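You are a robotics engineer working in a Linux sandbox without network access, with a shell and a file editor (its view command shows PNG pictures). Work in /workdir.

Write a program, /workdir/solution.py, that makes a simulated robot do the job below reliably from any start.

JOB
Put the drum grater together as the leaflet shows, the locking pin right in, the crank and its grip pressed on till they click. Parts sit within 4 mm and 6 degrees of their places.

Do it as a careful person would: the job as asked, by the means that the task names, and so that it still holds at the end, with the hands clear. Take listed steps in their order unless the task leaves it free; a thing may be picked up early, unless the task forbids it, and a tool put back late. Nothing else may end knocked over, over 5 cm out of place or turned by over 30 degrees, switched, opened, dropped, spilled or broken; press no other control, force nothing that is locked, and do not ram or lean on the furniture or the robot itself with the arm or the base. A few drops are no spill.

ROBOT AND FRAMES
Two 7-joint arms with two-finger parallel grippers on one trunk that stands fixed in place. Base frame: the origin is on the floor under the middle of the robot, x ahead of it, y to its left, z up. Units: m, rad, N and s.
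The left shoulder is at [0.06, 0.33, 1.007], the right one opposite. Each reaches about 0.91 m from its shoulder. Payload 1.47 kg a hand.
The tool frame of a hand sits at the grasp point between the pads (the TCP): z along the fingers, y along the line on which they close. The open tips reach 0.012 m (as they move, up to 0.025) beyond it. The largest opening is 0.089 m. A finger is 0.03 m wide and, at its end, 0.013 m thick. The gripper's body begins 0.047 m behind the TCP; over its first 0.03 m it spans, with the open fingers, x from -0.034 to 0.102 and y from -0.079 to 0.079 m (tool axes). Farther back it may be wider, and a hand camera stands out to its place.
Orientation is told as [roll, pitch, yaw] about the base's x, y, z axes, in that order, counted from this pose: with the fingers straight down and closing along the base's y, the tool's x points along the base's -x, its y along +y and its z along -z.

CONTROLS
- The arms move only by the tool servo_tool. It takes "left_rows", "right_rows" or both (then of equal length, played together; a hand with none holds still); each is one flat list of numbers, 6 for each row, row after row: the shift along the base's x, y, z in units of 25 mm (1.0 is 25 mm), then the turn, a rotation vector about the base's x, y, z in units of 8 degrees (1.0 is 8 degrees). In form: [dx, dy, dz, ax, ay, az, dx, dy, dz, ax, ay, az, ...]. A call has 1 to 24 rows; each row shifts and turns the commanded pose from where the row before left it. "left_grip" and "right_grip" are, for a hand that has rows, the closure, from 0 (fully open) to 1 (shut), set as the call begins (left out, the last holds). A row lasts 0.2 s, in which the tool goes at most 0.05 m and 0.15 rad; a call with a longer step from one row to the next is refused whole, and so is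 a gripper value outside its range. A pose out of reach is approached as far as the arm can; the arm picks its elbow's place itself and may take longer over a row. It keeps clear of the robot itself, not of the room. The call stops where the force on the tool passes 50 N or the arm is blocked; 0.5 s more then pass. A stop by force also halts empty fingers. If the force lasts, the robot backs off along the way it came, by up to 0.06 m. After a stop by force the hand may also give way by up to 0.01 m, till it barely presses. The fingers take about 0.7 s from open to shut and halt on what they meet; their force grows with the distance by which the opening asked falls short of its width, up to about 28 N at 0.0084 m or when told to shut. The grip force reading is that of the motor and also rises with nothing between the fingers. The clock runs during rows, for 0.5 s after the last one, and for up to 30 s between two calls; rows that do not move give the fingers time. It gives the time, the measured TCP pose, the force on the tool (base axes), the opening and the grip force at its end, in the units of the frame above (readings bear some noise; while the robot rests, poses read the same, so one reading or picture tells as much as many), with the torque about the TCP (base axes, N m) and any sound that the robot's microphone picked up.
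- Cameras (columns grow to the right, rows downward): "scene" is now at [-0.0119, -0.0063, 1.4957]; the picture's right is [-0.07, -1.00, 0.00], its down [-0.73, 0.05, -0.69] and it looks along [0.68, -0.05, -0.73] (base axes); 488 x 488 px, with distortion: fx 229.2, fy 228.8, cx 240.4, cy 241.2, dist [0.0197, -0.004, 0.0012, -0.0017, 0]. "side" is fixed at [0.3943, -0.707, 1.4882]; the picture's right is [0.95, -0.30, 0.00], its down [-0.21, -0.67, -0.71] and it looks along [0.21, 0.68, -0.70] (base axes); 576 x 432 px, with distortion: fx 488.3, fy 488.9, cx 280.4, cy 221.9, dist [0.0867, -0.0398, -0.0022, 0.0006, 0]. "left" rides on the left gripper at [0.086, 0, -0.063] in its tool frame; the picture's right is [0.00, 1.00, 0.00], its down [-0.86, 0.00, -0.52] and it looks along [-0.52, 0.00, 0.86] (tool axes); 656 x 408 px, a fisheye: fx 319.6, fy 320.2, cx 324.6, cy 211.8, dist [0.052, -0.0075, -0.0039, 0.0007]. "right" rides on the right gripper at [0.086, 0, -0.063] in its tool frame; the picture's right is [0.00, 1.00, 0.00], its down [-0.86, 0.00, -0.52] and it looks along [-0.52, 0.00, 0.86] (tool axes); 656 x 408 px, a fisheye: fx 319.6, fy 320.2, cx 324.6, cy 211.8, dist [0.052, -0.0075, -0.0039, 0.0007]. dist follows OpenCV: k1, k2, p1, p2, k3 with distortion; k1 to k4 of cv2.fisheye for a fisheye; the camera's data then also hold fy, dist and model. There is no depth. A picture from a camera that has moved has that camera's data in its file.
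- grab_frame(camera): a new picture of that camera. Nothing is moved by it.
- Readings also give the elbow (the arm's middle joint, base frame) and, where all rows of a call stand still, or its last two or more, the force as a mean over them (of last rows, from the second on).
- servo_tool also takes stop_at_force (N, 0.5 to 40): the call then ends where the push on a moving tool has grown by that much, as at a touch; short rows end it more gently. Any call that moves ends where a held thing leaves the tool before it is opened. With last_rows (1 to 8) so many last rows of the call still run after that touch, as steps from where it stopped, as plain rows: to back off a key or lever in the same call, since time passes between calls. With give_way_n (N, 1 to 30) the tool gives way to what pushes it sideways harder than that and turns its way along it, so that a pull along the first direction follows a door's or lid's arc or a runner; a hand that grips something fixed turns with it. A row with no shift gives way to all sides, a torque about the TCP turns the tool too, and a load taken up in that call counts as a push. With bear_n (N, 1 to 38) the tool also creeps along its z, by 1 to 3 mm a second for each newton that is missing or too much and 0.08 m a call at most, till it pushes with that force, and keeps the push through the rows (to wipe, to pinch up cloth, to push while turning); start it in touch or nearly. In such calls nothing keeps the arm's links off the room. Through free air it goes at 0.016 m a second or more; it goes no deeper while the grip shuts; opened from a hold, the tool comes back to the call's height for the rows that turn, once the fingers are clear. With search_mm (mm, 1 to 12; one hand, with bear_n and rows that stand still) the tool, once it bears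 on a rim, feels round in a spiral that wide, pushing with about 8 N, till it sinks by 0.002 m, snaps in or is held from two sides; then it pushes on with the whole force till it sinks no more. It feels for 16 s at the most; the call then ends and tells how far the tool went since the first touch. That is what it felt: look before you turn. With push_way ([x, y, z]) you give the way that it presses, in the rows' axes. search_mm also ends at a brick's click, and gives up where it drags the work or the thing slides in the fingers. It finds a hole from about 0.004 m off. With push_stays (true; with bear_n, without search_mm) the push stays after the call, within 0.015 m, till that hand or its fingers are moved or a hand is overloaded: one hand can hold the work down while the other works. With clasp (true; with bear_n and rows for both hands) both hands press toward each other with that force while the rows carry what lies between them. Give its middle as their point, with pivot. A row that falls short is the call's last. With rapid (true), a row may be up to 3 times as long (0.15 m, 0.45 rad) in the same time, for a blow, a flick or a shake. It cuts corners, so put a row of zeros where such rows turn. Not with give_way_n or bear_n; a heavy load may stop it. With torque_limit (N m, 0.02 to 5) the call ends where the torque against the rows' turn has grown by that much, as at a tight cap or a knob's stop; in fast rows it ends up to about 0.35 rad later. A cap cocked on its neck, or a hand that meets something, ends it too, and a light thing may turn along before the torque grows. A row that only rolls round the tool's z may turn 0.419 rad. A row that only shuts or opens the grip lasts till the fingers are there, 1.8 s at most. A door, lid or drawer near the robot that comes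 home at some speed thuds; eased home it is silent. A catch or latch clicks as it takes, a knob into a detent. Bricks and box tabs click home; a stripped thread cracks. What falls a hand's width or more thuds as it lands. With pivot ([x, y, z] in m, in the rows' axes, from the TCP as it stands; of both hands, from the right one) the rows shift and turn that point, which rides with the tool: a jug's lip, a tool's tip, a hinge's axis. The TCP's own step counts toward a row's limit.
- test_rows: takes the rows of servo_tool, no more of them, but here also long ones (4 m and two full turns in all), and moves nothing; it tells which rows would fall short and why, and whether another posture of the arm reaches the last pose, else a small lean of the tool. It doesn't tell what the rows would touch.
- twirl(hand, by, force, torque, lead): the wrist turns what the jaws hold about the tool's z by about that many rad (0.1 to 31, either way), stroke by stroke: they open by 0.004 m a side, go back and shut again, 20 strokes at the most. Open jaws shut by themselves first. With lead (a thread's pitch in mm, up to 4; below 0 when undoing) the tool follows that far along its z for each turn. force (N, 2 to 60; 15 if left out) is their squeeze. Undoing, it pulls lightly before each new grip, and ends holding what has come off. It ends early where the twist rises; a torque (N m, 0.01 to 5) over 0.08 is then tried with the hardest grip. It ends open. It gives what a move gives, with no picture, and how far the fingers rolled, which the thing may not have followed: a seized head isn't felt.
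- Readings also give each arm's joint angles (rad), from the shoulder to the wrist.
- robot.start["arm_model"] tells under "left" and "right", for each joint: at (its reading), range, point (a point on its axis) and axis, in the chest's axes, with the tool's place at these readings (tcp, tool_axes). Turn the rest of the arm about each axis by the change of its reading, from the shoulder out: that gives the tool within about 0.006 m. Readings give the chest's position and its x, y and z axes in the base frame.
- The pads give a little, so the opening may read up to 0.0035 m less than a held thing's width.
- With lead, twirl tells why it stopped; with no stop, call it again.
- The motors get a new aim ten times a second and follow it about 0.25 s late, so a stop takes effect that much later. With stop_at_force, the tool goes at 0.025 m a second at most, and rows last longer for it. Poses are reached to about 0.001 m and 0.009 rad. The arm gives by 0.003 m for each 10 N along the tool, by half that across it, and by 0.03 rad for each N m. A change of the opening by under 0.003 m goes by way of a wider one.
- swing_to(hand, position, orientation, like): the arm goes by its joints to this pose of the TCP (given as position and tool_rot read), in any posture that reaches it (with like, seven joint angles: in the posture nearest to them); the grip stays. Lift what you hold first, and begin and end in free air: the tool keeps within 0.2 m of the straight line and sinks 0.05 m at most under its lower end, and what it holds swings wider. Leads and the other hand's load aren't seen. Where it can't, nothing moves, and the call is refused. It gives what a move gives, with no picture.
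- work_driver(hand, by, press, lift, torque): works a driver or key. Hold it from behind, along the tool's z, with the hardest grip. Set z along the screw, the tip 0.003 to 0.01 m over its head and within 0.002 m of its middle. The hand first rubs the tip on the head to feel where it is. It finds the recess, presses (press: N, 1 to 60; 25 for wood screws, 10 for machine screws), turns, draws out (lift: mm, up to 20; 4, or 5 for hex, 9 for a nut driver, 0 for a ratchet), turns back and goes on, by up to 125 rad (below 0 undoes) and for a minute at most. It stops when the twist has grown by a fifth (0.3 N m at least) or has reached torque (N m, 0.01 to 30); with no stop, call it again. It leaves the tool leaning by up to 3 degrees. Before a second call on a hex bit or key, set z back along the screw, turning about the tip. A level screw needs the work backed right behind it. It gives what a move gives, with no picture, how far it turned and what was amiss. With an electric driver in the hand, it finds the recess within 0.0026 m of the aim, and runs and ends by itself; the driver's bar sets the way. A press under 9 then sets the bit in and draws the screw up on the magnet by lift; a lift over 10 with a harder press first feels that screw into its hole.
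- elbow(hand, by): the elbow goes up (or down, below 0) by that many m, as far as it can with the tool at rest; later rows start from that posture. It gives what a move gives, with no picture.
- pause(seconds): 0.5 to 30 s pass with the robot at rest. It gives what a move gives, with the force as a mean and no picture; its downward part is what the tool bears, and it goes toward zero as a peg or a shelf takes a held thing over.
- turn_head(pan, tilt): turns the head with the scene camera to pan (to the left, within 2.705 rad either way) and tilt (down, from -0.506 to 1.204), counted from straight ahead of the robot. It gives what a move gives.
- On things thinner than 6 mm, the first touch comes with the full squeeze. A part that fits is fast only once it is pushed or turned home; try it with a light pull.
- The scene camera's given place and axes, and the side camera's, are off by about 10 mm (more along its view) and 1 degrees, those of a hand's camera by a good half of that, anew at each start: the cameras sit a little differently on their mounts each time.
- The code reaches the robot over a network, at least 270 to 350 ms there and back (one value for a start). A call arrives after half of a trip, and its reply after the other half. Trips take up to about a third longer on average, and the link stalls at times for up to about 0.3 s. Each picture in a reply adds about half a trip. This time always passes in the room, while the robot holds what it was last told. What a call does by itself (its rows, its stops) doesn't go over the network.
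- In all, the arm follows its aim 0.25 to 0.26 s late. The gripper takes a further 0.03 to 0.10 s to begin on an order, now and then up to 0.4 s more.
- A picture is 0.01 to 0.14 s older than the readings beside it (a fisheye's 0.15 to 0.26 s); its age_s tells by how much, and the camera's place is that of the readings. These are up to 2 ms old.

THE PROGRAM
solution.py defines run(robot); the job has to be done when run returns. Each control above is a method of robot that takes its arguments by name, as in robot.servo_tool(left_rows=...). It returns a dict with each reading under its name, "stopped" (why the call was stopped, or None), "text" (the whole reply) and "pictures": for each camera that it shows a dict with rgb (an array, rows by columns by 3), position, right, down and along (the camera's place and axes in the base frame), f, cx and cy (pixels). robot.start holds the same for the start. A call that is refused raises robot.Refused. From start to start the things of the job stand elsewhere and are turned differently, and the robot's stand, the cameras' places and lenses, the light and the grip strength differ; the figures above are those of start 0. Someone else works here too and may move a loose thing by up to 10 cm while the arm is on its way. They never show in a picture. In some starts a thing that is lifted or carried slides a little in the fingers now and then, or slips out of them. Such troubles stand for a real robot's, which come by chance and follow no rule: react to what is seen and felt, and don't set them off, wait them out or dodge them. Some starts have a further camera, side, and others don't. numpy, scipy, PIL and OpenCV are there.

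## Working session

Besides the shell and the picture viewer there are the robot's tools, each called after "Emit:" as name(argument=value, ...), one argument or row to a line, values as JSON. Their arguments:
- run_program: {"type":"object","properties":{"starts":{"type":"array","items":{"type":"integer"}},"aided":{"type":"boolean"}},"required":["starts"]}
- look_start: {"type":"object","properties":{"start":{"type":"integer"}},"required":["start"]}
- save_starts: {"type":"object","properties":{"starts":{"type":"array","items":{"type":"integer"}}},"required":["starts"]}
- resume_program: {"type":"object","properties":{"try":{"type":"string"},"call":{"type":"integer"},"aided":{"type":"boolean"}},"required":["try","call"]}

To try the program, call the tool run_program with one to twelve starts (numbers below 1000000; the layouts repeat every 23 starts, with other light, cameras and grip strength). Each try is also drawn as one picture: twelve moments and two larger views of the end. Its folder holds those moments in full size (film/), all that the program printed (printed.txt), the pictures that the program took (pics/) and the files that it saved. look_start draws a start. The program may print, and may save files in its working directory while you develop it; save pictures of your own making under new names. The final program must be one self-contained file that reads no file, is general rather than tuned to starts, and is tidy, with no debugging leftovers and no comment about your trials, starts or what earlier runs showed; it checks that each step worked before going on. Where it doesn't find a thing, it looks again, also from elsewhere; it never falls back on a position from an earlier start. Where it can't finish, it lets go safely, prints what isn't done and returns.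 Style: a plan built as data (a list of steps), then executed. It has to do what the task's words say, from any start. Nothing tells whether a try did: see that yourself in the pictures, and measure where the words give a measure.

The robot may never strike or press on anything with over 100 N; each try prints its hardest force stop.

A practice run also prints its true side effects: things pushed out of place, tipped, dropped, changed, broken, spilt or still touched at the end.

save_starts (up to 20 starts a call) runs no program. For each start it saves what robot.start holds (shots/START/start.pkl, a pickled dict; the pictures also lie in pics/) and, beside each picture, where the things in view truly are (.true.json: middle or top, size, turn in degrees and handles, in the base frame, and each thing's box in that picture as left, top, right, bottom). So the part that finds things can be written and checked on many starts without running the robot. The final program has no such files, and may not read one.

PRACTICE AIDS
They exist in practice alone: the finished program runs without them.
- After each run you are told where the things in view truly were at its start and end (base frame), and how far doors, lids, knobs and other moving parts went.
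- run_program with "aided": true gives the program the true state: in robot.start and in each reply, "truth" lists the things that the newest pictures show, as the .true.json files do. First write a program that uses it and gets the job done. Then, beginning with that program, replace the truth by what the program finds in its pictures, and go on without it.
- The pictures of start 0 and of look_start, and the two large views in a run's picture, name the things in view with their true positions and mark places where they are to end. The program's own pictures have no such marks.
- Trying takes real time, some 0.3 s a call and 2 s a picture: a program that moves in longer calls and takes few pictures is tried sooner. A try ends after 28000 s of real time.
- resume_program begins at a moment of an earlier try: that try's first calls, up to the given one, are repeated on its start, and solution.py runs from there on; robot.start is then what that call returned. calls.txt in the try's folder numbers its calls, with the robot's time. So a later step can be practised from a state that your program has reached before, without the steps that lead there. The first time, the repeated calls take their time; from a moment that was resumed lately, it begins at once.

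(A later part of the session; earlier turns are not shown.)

```bash
cd /workdir; cat src/e_*.py src/f_*.py src/g_*.py
```

```text
# ------------------------------------------------------------------- parts

@dataclass
class Grasp:
    """The tool in the part's frame: as it closes (pick) and once the pads have squared the part (hold)."""
    pick: np.ndarray
    hold: np.ndarray
    width: float
    opening: float
    cost: float


def pinches(spots, azimuths, width, bites, tilts=range(-180, 180, 15), rolls=(0, -12, 12, -24, 24),
            place=np.eye(4), cost=0):
    """Grasps with the pads on a spot and the tips a bite beyond it; first listed is best."""
    found = []
    for spot, azimuth, bite, tilt, roll in itertools.product(spots, azimuths, bites, tilts, rolls):
        pads, back = place @ tool(np.array(spot) * MM, azimuth, tilt), at(0, 0, bite - tip_depth(width * MM) / MM)
        price = (cost + 0.03 * length(np.subtract(spot, spots[0])) + 0.12 * (bites[0] - bite)
                 + (3 + abs(roll) / 6 if roll else 0))
        opening = min(OPEN, (width + 14 + 0.7 * abs(roll)) * MM)
        found.append(Grasp(pads @ rx(roll) @ back, pads @ back, width * MM, opening, price))
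    return found


@dataclass
class Part:
    """How a part can lie, look and be held.

    rests: (turn, yaw span) of the ways it lies still, the usual one first;
    twins: turns that leave it the same; double: a turn that leaves it nearly so;
    cores: inner points that show its colour; holes: (frame, radius) of its dark spots.
    """
    name: str
    rests: list
    grasps: list
    twins: list = field(default_factory=lambda: [np.eye(4)])
    double: np.ndarray = None
    colour: str = None
    cores: tuple = ()
    holes: tuple = ()

    def __post_init__(self):
        self.shape = SHAPES[self.name]
        self.rests = [(self.resting(turned), span) for turned, span in self.rests]

    def resting(self, turned):
        """The part turned so, with its middle over the origin and its lowest point at height 0."""
        turned = frame(axes=turned[:3, :3])
        x, y, _ = apply(turned, self.shape.middle)
        return shifted(turned, [-x, -y, -apply(turned, self.shape.points)[:, 2].min()])

    @cached_property
    def picks(self):
        return np.array([grasp.pick for grasp in self.grasps])

    @cached_property
    def holds(self):
        return np.array([grasp.hold for grasp in self.grasps])

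    @cached_property
    def costs(self):
        return np.array([grasp.cost for grasp in self.grasps])


UPRIGHT = np.eye(4)
HALF_TURNS = [rz(0), rz(180)]
SQUARE = (0, 90, 180, 270)
SPINS = [rx(degrees) for degrees in range(0, 360, 10)]
HUB = np.array([0, 0, 31]) * MM
KEYS = [Grasp(pose, pose, 0, 0, 0) for pose in (tool(np.array([24, 0, 45.6]) * MM, way) for way in SQUARE)]

PARTS = {part.name: part for part in [
    Part("foot", [(UPRIGHT, 360)],
         pinches([(24, 0, 33)], SQUARE, 48, (10, 4), range(-45, 46, 15), (0,))),
    Part("tub", [(UPRIGHT, 180)],
         pinches([(0, 0, 42), (0, 20, 42), (0, -20, 42)], (90, 270), 56, (12, 6)), HALF_TURNS),
    Part("column", [(UPRIGHT, 90)],
         pinches([(0, 0, 81)], SQUARE, 30, (13, 4)), HALF_TURNS, double=rz(90),
         holes=[(rz(way) @ at(0, -15, 79.5) @ rx(90), 4.5) for way in (0, 180)]),
    Part("housing", [(UPRIGHT, 360)],
         pinches([(0, 0, 111)], SQUARE, 43.6, (10, 5)), double=rz(180),
         colour="teal", cores=[(30, 0, 66), (-25, 0, 80), (0, 0, 100), (0, 0, 25)]),
    Part("pin", [(UPRIGHT, 360)],
         pinches([(-26, 0, 0)], (180,), 15.2, (1.5,), (-18,))
         + pinches([(-23, 0, 0)], (0, 180), 15.2, (1.5,), (0, 18), cost=1), SPINS,
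         double=about([-23 * MM, 0, 0], rz(180)), colour="red", cores=[(-35, 0, 0), (-23, 0, 0), (-11, 0, 0)]),
    Part("drum", [(UPRIGHT, 360)],
         pinches([(-63, 0, 0)], (180,), 46.6, (13.5,), (0, -15))
         + pinches([(-15, 0, 0)], (0, 180), 46.6, (10,), range(-45, 46, 15), cost=1), SPINS,
         double=about([-15 * MM, 0, 0], rz(180))),
    Part("crank", [(rx(90), 360), (rx(-90), 360)],
         [grasp for side in (90, -90) for way in (-side, side) for grasp in pinches(
             [(-4.8, 4 * np.sign(side), 0)], (way,), 11, (8.5, 4), range(-30, 31, 15), place=rx(-side),
             cost=2 * (way == side))],
         [about(HUB, spin) for spin in SPINS], colour="grey", cores=[(-5, 0, 0), (-8, 0, 31), (-5, 0, -31)]),
    Part("grip", [(UPRIGHT, 180)],
         pinches([(5.2, 0, 0)], (0,), 23.2, (4.7,), (-15,))
         + pinches([(0, 0, 0)], (0, 180), 23.2, (4.7,), (0, 15), cost=1), SPINS, double=rz(180),
         colour="yellow", cores=[(0, 0, 0), (10, 0, 0), (-8, 0, 3)], holes=[(at(-19, 0, 0) @ ry(-90), 4.7)]),
    Part("hopper", [(UPRIGHT, 180)],
         pinches([(0, 0, 28), (15, 0, 28), (-15, 0, 28)], (0, 180), 58, (10, 5)), HALF_TURNS),
    Part("pusher", [(UPRIGHT, 90)],
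         pinches([(0, 0, 71)], range(0, 360, 30), 23, (10, 5)), [rz(way) for way in SQUARE],
         colour="orange", cores=[(0, 0, 15), (0, 0, 40), (0, 0, 68)]),
]}


def tinted(part, pose, views):
    """The share of the part's core points that show its colour."""
    votes = []
    for view in views if part.colour else ():
        pixels = view.pixel(apply(pose, np.array(part.cores) * MM))
        votes.extend(sample(view.painted[part.colour], pixels[view.shows(pixels)]))
    return np.mean(votes) if votes else 1


def hollowness(part, pose, views):
    """The evidence that dark spots lie where the part's holes should."""
    ring = np.array([rz(way)[:3, 0] for way in range(0, 360, 45)])
    total = 0
    for (place, radius), view in itertools.product(part.holes, views):
        hole = pose @ place
        sight = view.eye - hole[:3, 3]
        facing = unit(sight) @ hole[:3, 2]
        pixels = view.pixel(apply(hole, np.vstack([0.3 * ring, 1.9 * ring]) * radius * MM))
        if facing > 0.25 and view.shows(pixels).all():
            light = sample(view.rgb, pixels).sum(1)
            contrast = 1 - np.sort(light[:8])[:3].mean() / np.sort(light[8:])[2]
            total += (np.clip(contrast / 0.25, 0, 1) - 0.5) * facing * 12 / length(sight)
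    return total


# ------------------------------------------------------------------- scene

TRAYS = ("left tray", "right tray")
BELIEVABLE = 0.45


def shape_of(name):
    return SHAPES[name.split()[-1]]


def nearest_views(views, point, count=5):
    showing = [view for view in views if view.shows(view.pixel(point[None]))[0]] or views
    return sorted(showing, key=lambda view: length(view.eye - point))[:count]


def merit(part, guess):
    return guess.score * (0.5 + 0.5 * min(1, tinted(part, guess.pose, guess.views) / 0.7))


class Scene:
    """Where everything is believed to be."""

    def __init__(self, mounts):
        self.mounts = mounts
        self.poses = {}
        self.views = {}
        self.seats = {}
        self.footprints = []
        self.cradles = []

    def loose(self):
        return [name for name in PARTS if name in self.poses and name != "foot" and name not in self.seats]

    def pose(self, name):
        return self.poses["foot"] @ self.seats[name] if name in self.seats else self.poses[name]

    def clouds(self, skip=()):
        clouds = {name: apply(self.pose(name), shape_of(name).cloud)
                  for name in {*self.poses, *self.seats} if name not in skip}
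        return {name: cloud[cloud[:, 2] > TABLE + 2 * TRAY_FLOOR] if name in TRAYS else cloud
                for name, cloud in clouds.items()}

    def beyond_rim(self, places):
        """The distance of places from the nearest tray's rim; below 0 on a tray."""
        distances = []
        for name in TRAYS:
            pose = self.poses[name]
            outside = np.abs((places - pose[:2, 3]) @ pose[:2, :2]) - [0.111, 0.151]
            distances.append(np.linalg.norm(np.maximum(outside, 0), axis=-1) + np.minimum(outside.max(-1), 0))
        return np.min(distances, 0) - 0.017

    def floor(self, places):
        return TABLE + TRAY_FLOOR * (self.beyond_rim(places) < 0)

    def on_table(self, places):
        """How far places lie inside the hull of all that was seen standing on the table."""
        hull = cv2.convexHull(np.vstack(self.footprints).astype(np.float32))
        return np.array([cv2.pointPolygonTest(hull, (float(x), float(y)), True) for x, y in places])

    def assembly(self, skip=()):
        """The foot and the parts on it, as one shape."""
        members = {"foot": np.eye(4), **self.seats}
        return Shape(*[apply(seat, rings) for name, seat in members.items() for rings in SHAPES[name].lofts
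                       if name not in skip and not SHAPES[name].clear], step=3.5 * MM)

    def take_in(self, views):
        """Finds the trays, the leaflet and the foot, and calibrates the cameras on them."""
        atlas = Atlas(views, (0.3, -0.75), (1.15, 0.65), 5 * MM)
        level, ahead = np.zeros(atlas.size, bool), atlas.places()[..., 0]
        trays = [pose for _, pose in atlas.match(SHAPES["tray"], UPRIGHT, 180, level, ahead < 0.95, 2)]
        behind = ahead - np.mean([pose[0, 3] for pose in trays]) - 0.24
        found = dict(zip(TRAYS, sorted(trays, key=lambda pose: -pose[1, 3])))
        found["foot"] = atlas.match(SHAPES["foot"], UPRIGHT, 360, level, behind < -0.03, 1)[0][1]
        guesses = {name: Guess(shape_of(name), pose, views) for name, pose in found.items()}
        fit(list(guesses.values()), (8, 8, 6, 4, 3, 2, 1.5), self.mounts)
        pose = atlas.match(SHAPES["leaflet"], rz(-20), 40, level, np.abs(behind) < 0.13, 1)[0][1]
        guesses["leaflet"] = Guess(SHAPES["leaflet"], pose, views)
        fit([guesses["leaflet"]], (8, 6, 4, 3, 2))
        for view in views:
            view.remask()
        for name, guess in guesses.items():
            if guess.score < BELIEVABLE:
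                raise Setback(f"the {name} was not found")
        for name, guess in guesses.items():
            self.poses[name], self.views[name] = guess.pose, views

    def calibrate(self, views):
        """Refines the cameras and all poses together, and notes the table's known extent."""
        guesses = {name: Guess(shape_of(name), pose, nearest_views(views, pose[:3, 3], 8))
                   for name, pose in self.poses.items() if name != "leaflet"}
        fit(list(guesses.values()), (2, 1.5, 1.1, 0.9), self.mounts)
        for name, guess in guesses.items():
            self.poses[name] = guess.pose
            cloud = apply(guess.pose, guess.shape.cloud)
            self.footprints.append(cloud[cloud[:, 2] < TABLE + 0.015, :2])
        self.cradles = [self.poses[name][:2, 3] for name in ("drum", "grip") if name in self.poses]

    def atlas(self, views, around=None, reach=0.15):
        far = self.poses["leaflet"][0, 3] + 0.1
        low, high = ((0.33, -0.72), (far, 0.66)) if around is None else (around[:2] - reach, around[:2] + reach)
        return Atlas(views, low, high, 2.5 * MM)

    def candidates(self, name, atlas, rests):
        """Poses in which the part might lie, going by the atlas."""
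        part, places = PARTS[name], atlas.places()
        leaflet = self.poses["leaflet"]
        local = (places - leaflet[:2, 3]) @ leaflet[:2, :2]
        allowed = (local[..., 0] < 0) | (np.abs(local[..., 1]) > 0.21)
        if part.colour:
            height = np.mean(apply(rests[0][0], np.array(part.cores) * MM)[:, 2])
            painted = (atlas.painted(part.colour, TABLE + height) > 0.45).astype(np.uint8)
            allowed &= cv2.dilate(painted, np.ones((int(2 * part.shape.radius / atlas.cell),) * 2)) > 0
        raised = self.beyond_rim(places) < 0
        return [pose for rest, span in rests for score, pose in atlas.match(part.shape, rest, span, raised, allowed, 6)
                if score > 0]

    def best_fit(self, name, poses, views):
        """The best of these poses once fitted, with the part's double ruled in or out."""
        part = PARTS[name]
        guesses = [Guess(part.shape, pose, nearest_views(views, apply(pose, part.shape.middle))) for pose in poses]
        for guess in guesses:
            fit([guess], (4, 2.5, 1.5, 1))
        best = max(guesses, key=lambda guess: merit(part, guess))
        if part.double is None:
            return best
        pair = [Guess(part.shape, best.pose @ turned, best.views) for turned in (np.eye(4), part.double)]
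        if abs(pair[1].pose[2, 3] - best.pose[2, 3]) > MM or angle(pair[1].pose[2, :3], best.pose[2, :3]) > 5:
            return best
        fit(pair, (2, 1.3, 0.9, 0.9))
        return max(pair, key=lambda guess: guess.evidence + hollowness(part, guess.pose, guess.views))

    def find(self, name, atlas):
        """Searches the atlas for a loose part, and tells whether it is there."""
        part = PARTS[name]
        poses = self.candidates(name, atlas, part.rests)
        best = self.best_fit(name, poses, atlas.views) if poses else None
        if best is None or merit(part, best) < BELIEVABLE:
            self.poses.pop(name, None)
            return False
        self.poses[name], self.views[name] = best.pose, atlas.views
        return True

    def confirm(self, name, view):
        """Refines a part's pose from a near view, and tells whether it lies about where it was."""
        part, before = PARTS[name], self.poses[name]
        still = Guess(part.shape, before, [view], slack=(1.5, 1.5, 0.01, 0.01, 0.01, 1.5))
        fit([still], (3, 2, 1.3, 1))
        if merit(part, still) < 0.55 or apart(still.pose, before)[0] > 3 * MM:
            others = self.candidates(name, self.atlas([view], before[:3, 3]), part.rests)
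            best = self.best_fit(name, [still.pose] + others, [view])
            if merit(part, best) < BELIEVABLE - 0.05:
                raise Setback(f"the {name} is not where it was")
            if length(best.centre - apply(before, part.shape.middle)) > 4 * MM or best.score > still.score + 0.15:
                self.poses[name], self.views[name] = best.pose, [view]
                return False
        self.views[name] = self.views[name] + [view]
        self.poses[name] = self.best_fit(name, [before], self.views[name]).pose
        return apart(self.poses[name], before)[1] < 15

    def still_there(self, name, view):
        guess = Guess(SHAPES[name], self.poses[name], [view], slack=(1.5, 1.5, 0.01, 0.01, 0.01, 1.5))
        fit([guess], (6, 4, 3, 2, 1.3, 1))
        self.last = guess
        return merit(PARTS[name], guess) > 0.3 and apart(guess.pose, self.poses[name])[0] < 4 * MM

    def fit_assembly(self, views, covers=(), skip=()):
        """Refines the foot's pose from the foot and all that is on it."""
        triangles = [apply(pose, SHAPES[name].triangles) for name, pose in covers if not SHAPES[name].clear]
        guess = Guess(self.assembly(skip), self.poses["foot"], views, slack=(2, 2, 0.01, 0.01, 0.01, 1),
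                      covers=np.vstack(triangles + [np.zeros((0, 3, 3))]))
        fit([guess], (5, 3, 2, 1.3, 1))
        if guess.score > 0.35:
            self.poses["foot"] = guess.pose
        return guess

    def fit_held(self, name, hold, view):
        """The part's pose in the tool frame; it may have slid between the pads."""
        part = PARTS[name]
        pads = np.array([0, 0, tip_depth(view.opening) - 0.012])
        slides = [np.eye(4)] + [at(x, 0, z) @ about(pads, ry(pitch)) for x, z, pitch in (
            (6, 0, 0), (-6, 0, 0), (0, 6, 0), (0, -5, 0), (0, 12, 0), (0, 0, 8), (0, 0, -8), (0, 0, 18), (0, 0, -18))]
        guesses = [Guess(part.shape, view.tool @ slide @ hold, [view], slack=(2, 0.5, 2, 0.7, 2, 1),
                         axes=view.tool[:3, :3], pivot=apply(inv(hold), pads)) for slide in slides]
        for guess in guesses:
            fit([guess], (6, 4, 3, 2, 1.3, 1))
        best = max(guesses, key=lambda guess: guess.score + 0.04 * (guess is guesses[0]))
        return inv(view.tool) @ best.pose, merit(part, best)

    def refit_foot(self, view):
        """Finds the foot again after it was slid to about where it is believed to be."""
        near = [self.poses["foot"] @ about([0.024, 0, 0], rz(yaw)) for yaw in (0, -6, 6)]
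        guesses = [Guess(SHAPES["foot"], pose, [view]) for pose in near]
        fit(guesses, (8, 6, 4, 3, 2, 1.3, 1))
        best = max(guesses, key=lambda guess: guess.score)
        if best.score < BELIEVABLE - 0.05:
            raise Setback("the foot is not where it was slid to")
        self.poses["foot"], self.views["foot"] = best.pose, [view]

    def sits(self, name, views):
        """Whether a part shows in its seat; the crank, which turns freely, is followed to where it hangs."""
        part, seat = PARTS[name], self.seats[name]
        covers = self.fit_assembly(views, covers=[(name, self.pose(name))] * (name != "crank"), skip=[name])
        foot, covers = self.poses["foot"], apply(self.poses["foot"], covers.shape.triangles)
        if name == "crank":
            guesses = [Guess(part.shape, foot @ seat @ twin, views, (4, 0.5, 0.5, 10, 0.5, 0.5), foot[:3, :3], covers, HUB)
                       for twin in part.twins]
            fit(guesses, (6, 4))
            guesses = sorted(guesses, key=lambda guess: -guess.score)[:4]
        else:
            guesses = [Guess(part.shape, foot @ seat, views, (2.5, 2.5, 1.5, 1.5, 1.5, 1.5), foot[:3, :3], covers)]
        fit(guesses, (4, 3, 2, 1.3, 1))
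        best = max(guesses, key=lambda guess: guess.score)
        if name == "crank":
            self.seats[name] = inv(foot) @ best.pose
            return best.score > 0.35 and length(best.centre - apply(foot @ seat, HUB)) < 7 * MM
        self.last = inv(foot) @ best.pose
        if name == "drum":
            self.seats[name] = frame([self.last[0, 3], *seat[1:3, 3]])
        return best.score > 0.35 and length(best.centre - apply(foot @ seat, part.shape.middle)) < (8 if name == "drum" else 4) * MM


# --------------------------------------------------------------------- rig

FINGERS_DOWN = np.diag([-1.0, 1.0, -1.0])


class Rig:
    """The robot's controls in terms of poses. aim is each hand's commanded pose."""

    def __init__(self, robot):
        self.robot, self.reading, self.clicked = robot, robot.start, False
        self.aim = {hand: self.pose(hand) for hand in HANDS}
        self.mounts = {hand: np.eye(4) for hand in HANDS}

    def pose(self, hand):
        turned = Rotation.from_euler("xyz", self.reading[hand + "_tool_rot"]).as_matrix()
        return frame(self.reading[hand + "_position"], turned @ FINGERS_DOWN)

    def opening(self, hand):
        return min(OPEN, max(0, self.reading[hand + "_grip_width"]))

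    def twist(self, hand):
        return np.degrees(self.reading[hand + "_joint angles"][6])

    def force(self, hand):
        return np.array(self.reading[hand + "_ft_force"])

    def call(self, control, **arguments):
        """Runs a control, and tells whether it was stopped early."""
        try:
            self.reading = getattr(self.robot, control)(**arguments)
        except self.robot.Refused as refusal:
            raise Setback(f"{control} was refused: {refusal}") from None
        self.clicked |= any(text.startswith("heard") and ("snap" in text or "click" in text)
                            for text in self.reading["text"].splitlines())
        return self.reading["stopped"]

    def rows(self, hand, poses):
        return [float(value) for before, after in zip([self.aim[hand], *poses], poses)
                for value in np.r_[(after - before)[:3, 3] / 0.025, rotvec(after @ inv(before)) / np.radians(8)]]

    def follow(self, paths, opening=None, **options):
        """Plays a path for each given hand together, and tells why they stopped, if they did."""
        count = max(len(poses) for poses in paths.values())
        paths = {hand: [*poses, *[poses[-1]] * (count - len(poses))] for hand, poses in paths.items()}
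        if opening is not None:
            options.update({hand + "_grip": float(np.clip(1 - opening / OPEN, 0, 1)) for hand in paths})
        for first in range(0, count, 24):
            piece = {hand: poses[first:first + 24] for hand, poses in paths.items()}
            stopped = self.call("servo_tool", **{hand + "_rows": self.rows(hand, piece[hand]) for hand in piece},
                                **options)
            yielding = stopped or "bear_n" in options or "give_way_n" in options
            for hand in piece:
                self.aim[hand] = self.pose(hand) if yielding else piece[hand][-1]
            if stopped and "left the tool" in stopped:
                raise Setback("the part slipped out of the fingers")
            if stopped:
                return stopped
        return None

    def go(self, hand, goal, step=0.02, **options):
        return self.follow({hand: line(self.aim[hand], goal, step)}, **options)

    def stay(self, hand, rows=1, **options):
        return self.follow({hand: [self.aim[hand]] * rows}, **options)

    def reaches(self, hand, poses):
        picked = np.unique(np.linspace(0, len(poses) - 1, 24).round().astype(int))
        try:
            reply = self.robot.test_rows(**{hand + "_rows": self.rows(hand, [poses[i] for i in picked])})
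        except self.robot.Refused:
            return False
        return "fall short" not in reply["text"]

    def unwind(self, hand, pose):
        """Takes the pose by the joints, in the arm's plain elbow-up posture."""
        angles = Rotation.from_matrix(pose[:3, :3] @ FINGERS_DOWN).as_euler("xyz")
        self.call("swing_to", hand=hand, position=pose[:3, 3].tolist(), orientation=angles.tolist(),
                  like=[0, 0, 0, 1.8, 0, 1.2, float(np.radians(wrist(hand, pose)[1]))])
        self.aim[hand] = self.pose(hand)

    def look(self, *hands):
        """A view from each given hand, once the arms have settled."""
        self.call("pause", seconds=0.5)
        views = []
        for hand in hands:
            self.aim[hand] = self.pose(hand)
            views.append(self.view(hand, self.robot.grab_frame(camera=hand)))
        return views

    def view(self, hand, reply):
        return View(reply["pictures"][hand], hand, self.pose(hand), self.opening(hand), self.mounts)
```

```bash
cd /workdir; cat src/h_*.py
```

```text
# ----------------------------------------------------------------- planner

STANDOFF = 65
LIFT = 0.02
BLOCKER_COST = 6


@dataclass
class Move:
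    """A hand's way of taking a part to a target; entry leads from there back to where it lines up."""
    part: str
    hand: str
    grasp: Grasp
    target: np.ndarray
    entry: np.ndarray
    cost: float
    blockers: set
    sweep: list
    final: bool = False


def backed(poses, millimetres):
    return poses @ at(0, 0, -millimetres)


def worst_strain(hand, *poses):
    return np.max([strain(hand, each) for each in poses], 0)


class Planner:
    """Chooses hands, grasps, spots and routes that are in reach and clear of everything."""

    def __init__(self, scene):
        self.scene = scene
        self.failures = Counter()

    def hits(self, sweep, clouds, close=()):
        """The things that a sweep comes too near; those named close may be passed narrowly."""
        def margin(name):
            return MM * (1.2 if name in close else 15 if name == "leaflet" else 3 if name in TRAYS else 6)
        return {name for name, cloud in clouds.items() if gap(sweep, cloud, margin(name)) < margin(name)}

    def scrapes(self, hand, pose, width):
        return lowest(arm_sweep(hand, [pose], width)) < self.scene.floor(pose[:2, 3]) + MM

    def pick_sweep(self, hand, pose, grasp):
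        return (arm_sweep(hand, [backed(pose, back) for back in (STANDOFF, 40, 20, 0)], grasp.opening)
                + arm_sweep(hand, [shifted(pose, UP * LIFT)], grasp.width))

    def choose(self, name, pose, targets, prices, entry, hands=HANDS, fixed=(), accept=None, holding=None):
        """The cheapest move of a part from a pose (or from a hand that is holding it) to one of the targets."""
        part, scene = PARTS[name], self.scene
        clouds = scene.clouds(skip=[name])
        movable = set(scene.loose()) - {name, *fixed}
        grasps, options = [holding] if holding else part.grasps, []
        for hand in hands:
            if holding:
                costs, holds, twists = np.zeros(1), holding.hold[None], np.zeros(1)
            else:
                picks, holds = pose @ part.picks, part.holds
                costs = part.costs + worst_strain(hand, picks, backed(picks, STANDOFF), shifted(picks, UP * LIFT))
                costs += [4 * self.failures[hand, id(grasp)] for grasp in grasps]
                twists = wrist(hand, picks)[1]
            usable = np.argsort(costs)[:min(150, np.isfinite(costs).sum())]
            places = targets @ holds[usable, None]
            total = (costs[usable, None] + prices + 0.003 * np.abs(wrist(hand, places)[1] - twists[usable, None])
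                     + worst_strain(hand, places, shifted(places, entry), backed(places, 40)))
            options += [(total[g, t], hand, usable[g], t) for g in range(len(usable))
                        for t in np.argsort(total[g])[:40] if np.isfinite(total[g, t])]

        @cache
        def picking(hand, g):
            if holding:
                return set(), []
            grasp, tool_pose = grasps[g], pose @ grasps[g].pick
            sweep = self.pick_sweep(hand, tool_pose, grasp)
            if self.scrapes(hand, tool_pose, grasp.width) or gap(sweep[:2], apply(pose, part.shape.cloud)) < MM:
                return {name}, []
            return self.hits(sweep, clouds), sweep

        acceptable = cache(lambda t: accept is None or accept(targets[t]))
        best, tried = None, 0
        for cost, hand, g, t in sorted(options):
            if (best and cost >= best.cost) or tried > 250:
                break
            blockers, sweep = picking(hand, g)
            place = targets[t] @ grasps[g].hold
            if not blockers <= movable or (best and cost + BLOCKER_COST * len(blockers) >= best.cost):
                continue
            tried += 1
            way_in = [shifted(place, entry * share) for share in (0, 0.2, 0.45, 0.7, 1)]
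            way_in += [shifted(way_in[-1], UP * 0.04), backed(place, 20), backed(place, 45)]
            arm = arm_sweep(hand, way_in, grasps[g].width + MM)
            load = part_sweep(part.shape, np.array(way_in[:6]) @ inv(grasps[g].hold))
            blockers = (blockers | self.hits(arm, clouds, close=["foot", *scene.seats])
                        | self.hits(load, {other: clouds[other] for other in scene.loose() if other != name}))
            cost += BLOCKER_COST * len(blockers)
            if (blockers <= movable and (not best or cost < best.cost)
                    and not self.scrapes(hand, place, grasps[g].width) and acceptable(t)):
                best = Move(name, hand, grasps[g], targets[t], entry, cost, blockers, sweep + arm + load)
        return best

    def seat(self, step):
        return self.scene.pose(step.on) @ step.seat

    def to_seat(self, step, pose):
        """The move that takes a part from this pose straight to its seat."""
        entry = self.scene.poses["foot"][:3, :3] @ step.way * -step.run * MM
        move = self.choose(step.part, pose, self.seat(step) @ np.array(PARTS[step.part].twins), 0, entry, step.hands)
        return move and replace(move, final=True)

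    def spots(self, name, rest, keep_out):
        """Free poses on the table or a tray for a part, with a price for each."""
        scene = self.scene
        cloud = apply(rest, SHAPES[name].cloud)
        spread = np.hypot(cloud[:, 0], cloud[:, 1])
        base = spread[cloud[:, 2] < 0.012].max()
        places = np.mgrid[0.42:0.8:0.025, -0.55:0.56:0.025].reshape(2, -1).T
        taken = [points[:, :2] for points in scene.clouds(skip=[name, *TRAYS]).values()]
        room = cKDTree(np.vstack(taken + scene.cradles)).query(places)[0] - spread.max()
        prices = (2 * np.maximum(1 - room / 0.09, 0) ** 2 + 8 * np.maximum(places[:, 0] - 0.62, 0)
                  + 2 * np.linalg.norm(places - scene.poses[name][:2, 3], axis=1))
        free = (room > 0.02) & (np.abs(scene.beyond_rim(places)) > base + 0.008) & (scene.on_table(places) > base)
        outline = np.vstack([apply(rz(yaw), cloud[::7]) for yaw in range(0, 360, 45)])
        found = []
        for i in sorted(np.flatnonzero(free), key=prices.__getitem__):
            spot = np.r_[places[i], scene.floor(places[i])]
            if len(found) < 30 and all(length(spot - other) > 0.03 for other, _ in found) \
                    and gap(keep_out, outline + spot) > 0.015:
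                found.append((spot, prices[i]))
        return [(frame(spot) @ rz(yaw) @ rest, price) for spot, price in found for yaw in range(0, 360, 30)]

    def to_spot(self, name, rests, keep_out=(), pose=None, **options):
        """The move that sets a part down somewhere free."""
        spots = [spot for rest in rests for spot in self.spots(name, rest, keep_out)]
        if not spots:
            return None
        targets, prices = (np.array(column) for column in zip(*spots))
        return self.choose(name, self.scene.poses[name] if pose is None else pose, targets, prices, UP * 0.025,
                           **options)

    def unblocking(self, move, keep_out=(), fixed=()):
        """The move itself if nothing is in its way, else one that clears the way for it."""
        if not move.blockers:
            return move
        name, keep_out, fixed = min(move.blockers), [*keep_out, *move.sweep], [*fixed, move.part]
        aside = self.to_spot(name, [PARTS[name].resting(self.scene.poses[name])], keep_out, fixed=fixed)
        if aside is None:
            raise Setback(f"the {name} is in the way of the {move.part} and can't be moved")
        return self.unblocking(aside, keep_out, fixed)

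    def next_move(self, step):
        """The next move towards seating a part: to its seat, or to where it can be taken anew."""
        name = step.part

        def handy(target):
            onward = self.to_seat(step, target)
            return onward is not None and onward.cost < 5

        move = self.to_seat(step, self.scene.poses[name])
        if move is None or (move.cost > 5 and not move.blockers):
            staged = self.to_spot(name, [PARTS[name].rests[0][0]], accept=handy)
            if staged and (move is None or staged.cost + 2 < move.cost):
                move = staged
        if move is None:
            raise Setback(f"no grasp takes the {name} to its place")
        return self.unblocking(move)

    def awkwardness(self, feet, steps):
        """How hard the assembly is for the arms with the foot at these poses."""
        total = np.zeros(len(feet))
        for step in steps:
            part = PARTS[step.part]
            seat = step.seat if step.on == "foot" else next(s.seat for s in steps if s.part == step.on) @ step.seat
            tools = (seat @ np.array(part.twins)[:, None] @ part.holds[part.costs == 0]).reshape(-1, 4, 4)
            tools = tools[tools[:, 2, 2] < -0.85]
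            lined_up = shifted(tools, np.multiply(step.way, -step.run * MM))
            for hand in step.hands:
                cost = worst_strain(hand, *(feet[:, None] @ each for each in (tools, lined_up, backed(tools, STANDOFF))))
                total += np.minimum(cost.min(1), 12 if len(step.hands) > 1 else 100) / len(step.hands)
        return total

    def work_spots(self, steps):
        """Poses for the foot between the trays, best first, each with its cost."""
        scene, now = self.scene, self.scene.poses["foot"]
        middle = np.mean([scene.poses[name][1, 3] for name in TRAYS])
        feet = [frame([x, middle + y, TABLE]) @ rz(yaw) for x in np.arange(0.48, 0.72, 0.02)
                for y in np.arange(-0.06, 0.061, 0.02) for yaw in (-110, -100, -90, -80, -70)]
        outline = SHAPES["foot"].lofts[0][0]
        feet = [pose for pose in feet if scene.on_table(apply(pose, outline[::3])[:, :2]).min() > -0.005
                and scene.beyond_rim(apply(pose, outline)[:, :2]).min() > 0.02]
        costs = self.awkwardness(np.array([now] + feet), steps)
        costs[0] += np.inf if abs(heading(now) + 90) > 24 else 0
        costs[1:] += [1.5 + 3 * apart(now, pose)[0] + abs(heading(pose) + 90) / 30 for pose in feet]
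        return sorted(zip(costs, [now] + feet), key=lambda spot: spot[0])

    def foot_move(self, steps):
        """The move that slides the foot to a work spot, and its path; None if it stands well."""
        scene, now = self.scene, self.scene.poses["foot"]
        spots = self.work_spots(steps)
        if spots[0][1] is now:
            return None, []
        clouds, movable = scene.clouds(skip=["foot"]), set(scene.loose())
        outline, best = SHAPES["foot"].lofts[0][0], (None, [])
        for grasps in (KEYS, PARTS["foot"].grasps):
            for cost, goal in spots[:25]:
                if grasps is not KEYS:
                    goal = frame(goal[:3, 3], now[:3, :3])
                for via in (goal, frame(goal[:3, 3], now[:3, :3]), frame(now[:3, 3], goal[:3, :3])):
                    path = np.array([now] + line(now, via, 0.008, 0.08) + line(via, goal, 0.008, 0.08))
                    rims = np.vstack([apply(pose, outline) for pose in path[2:]])[:, :2]
                    if scene.beyond_rim(rims).min() < min(0.008, scene.beyond_rim(apply(now, outline)[:, :2]).min()):
                        continue
                    price = cost + 0.01 * len(path)
                    for hand, grasp in itertools.product(HANDS, grasps):
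                        tools = path @ grasp.hold
                        total = price + grasp.cost + 4 * self.failures[hand, id(grasp)] + worst_strain(
                            hand, tools, backed(tools, STANDOFF)).max()
                        if (total >= (best[0].cost if best[0] else np.inf)
                                or np.abs(np.unwrap(wrist(hand, tools)[1], period=360)).max() > 160
                                or grasps is not KEYS and gap(self.pick_sweep(hand, tools[0], grasp)[:2],
                                                              apply(now, SHAPES["foot"].cloud)) < MM):
                            continue
                        sweep = arm_sweep(hand, tools[::3], grasp.opening) + part_sweep(SHAPES["foot"], path[2::2])
                        blockers = self.hits(sweep, clouds) - set(TRAYS)
                        total += BLOCKER_COST * len(blockers)
                        if blockers <= movable and (not best[0] or total < best[0].cost):
                            best = Move("foot", hand, grasp, goal, UP, total, blockers, sweep, True), path
            if best[0]:
                return best
        raise Setback("the foot can't be brought within reach")

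    def routes(self, hand, start, twist, goal, opening, load=None):
        """Paths over the things on the table, the one that suits the wrist first."""
        name, hold = load or (None, None)
        clouds = self.scene.clouds(skip=[name]).values()

        def clearance(poses):
            sweep = arm_sweep(hand, poses, opening) + (part_sweep(SHAPES[name], poses @ hold) if load else [])
            return min([gap(sweep, cloud) for cloud in clouds] + [lowest(sweep) - TABLE])

        def route(long_way):
            tries = []
            for height in np.arange(max(start[2, 3], goal[2, 3], 0 if load else TABLE + 0.16), 1.25, 0.025):
                up, over = (shifted(pose, UP * (height - pose[2, 3])) for pose in (start, goal))
                legs = [pulled_in(hand, leg) for leg in (
                    line(start, up, 0.025), line(up, over, 0.04, 0.135, long_way), line(over, goal, 0.02))]
                room = min(clearance(legs[1]) - 0.02, clearance(np.concatenate([legs[0], legs[2]])) - 0.004)
                tries.append((room - 0.01 * height, np.concatenate(legs)))
                if room > 0 or len(tries) > 8:
                    break
            poses = max(tries, key=lambda tried: tried[0])[1]
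            return [pose for before, after in zip([start, *poses], poses) for pose in line(before, after, 0.048, 0.145)]

        short = route(False)
        twists = np.unwrap([twist, *wrist(hand, np.array(short))[1]], period=360)
        if abs(twists[-1]) < 184:
            yield short
        if abs(twists[-1]) > 165:
            yield route(True)
        if abs(twists[-1]) >= 184:
            yield short
```

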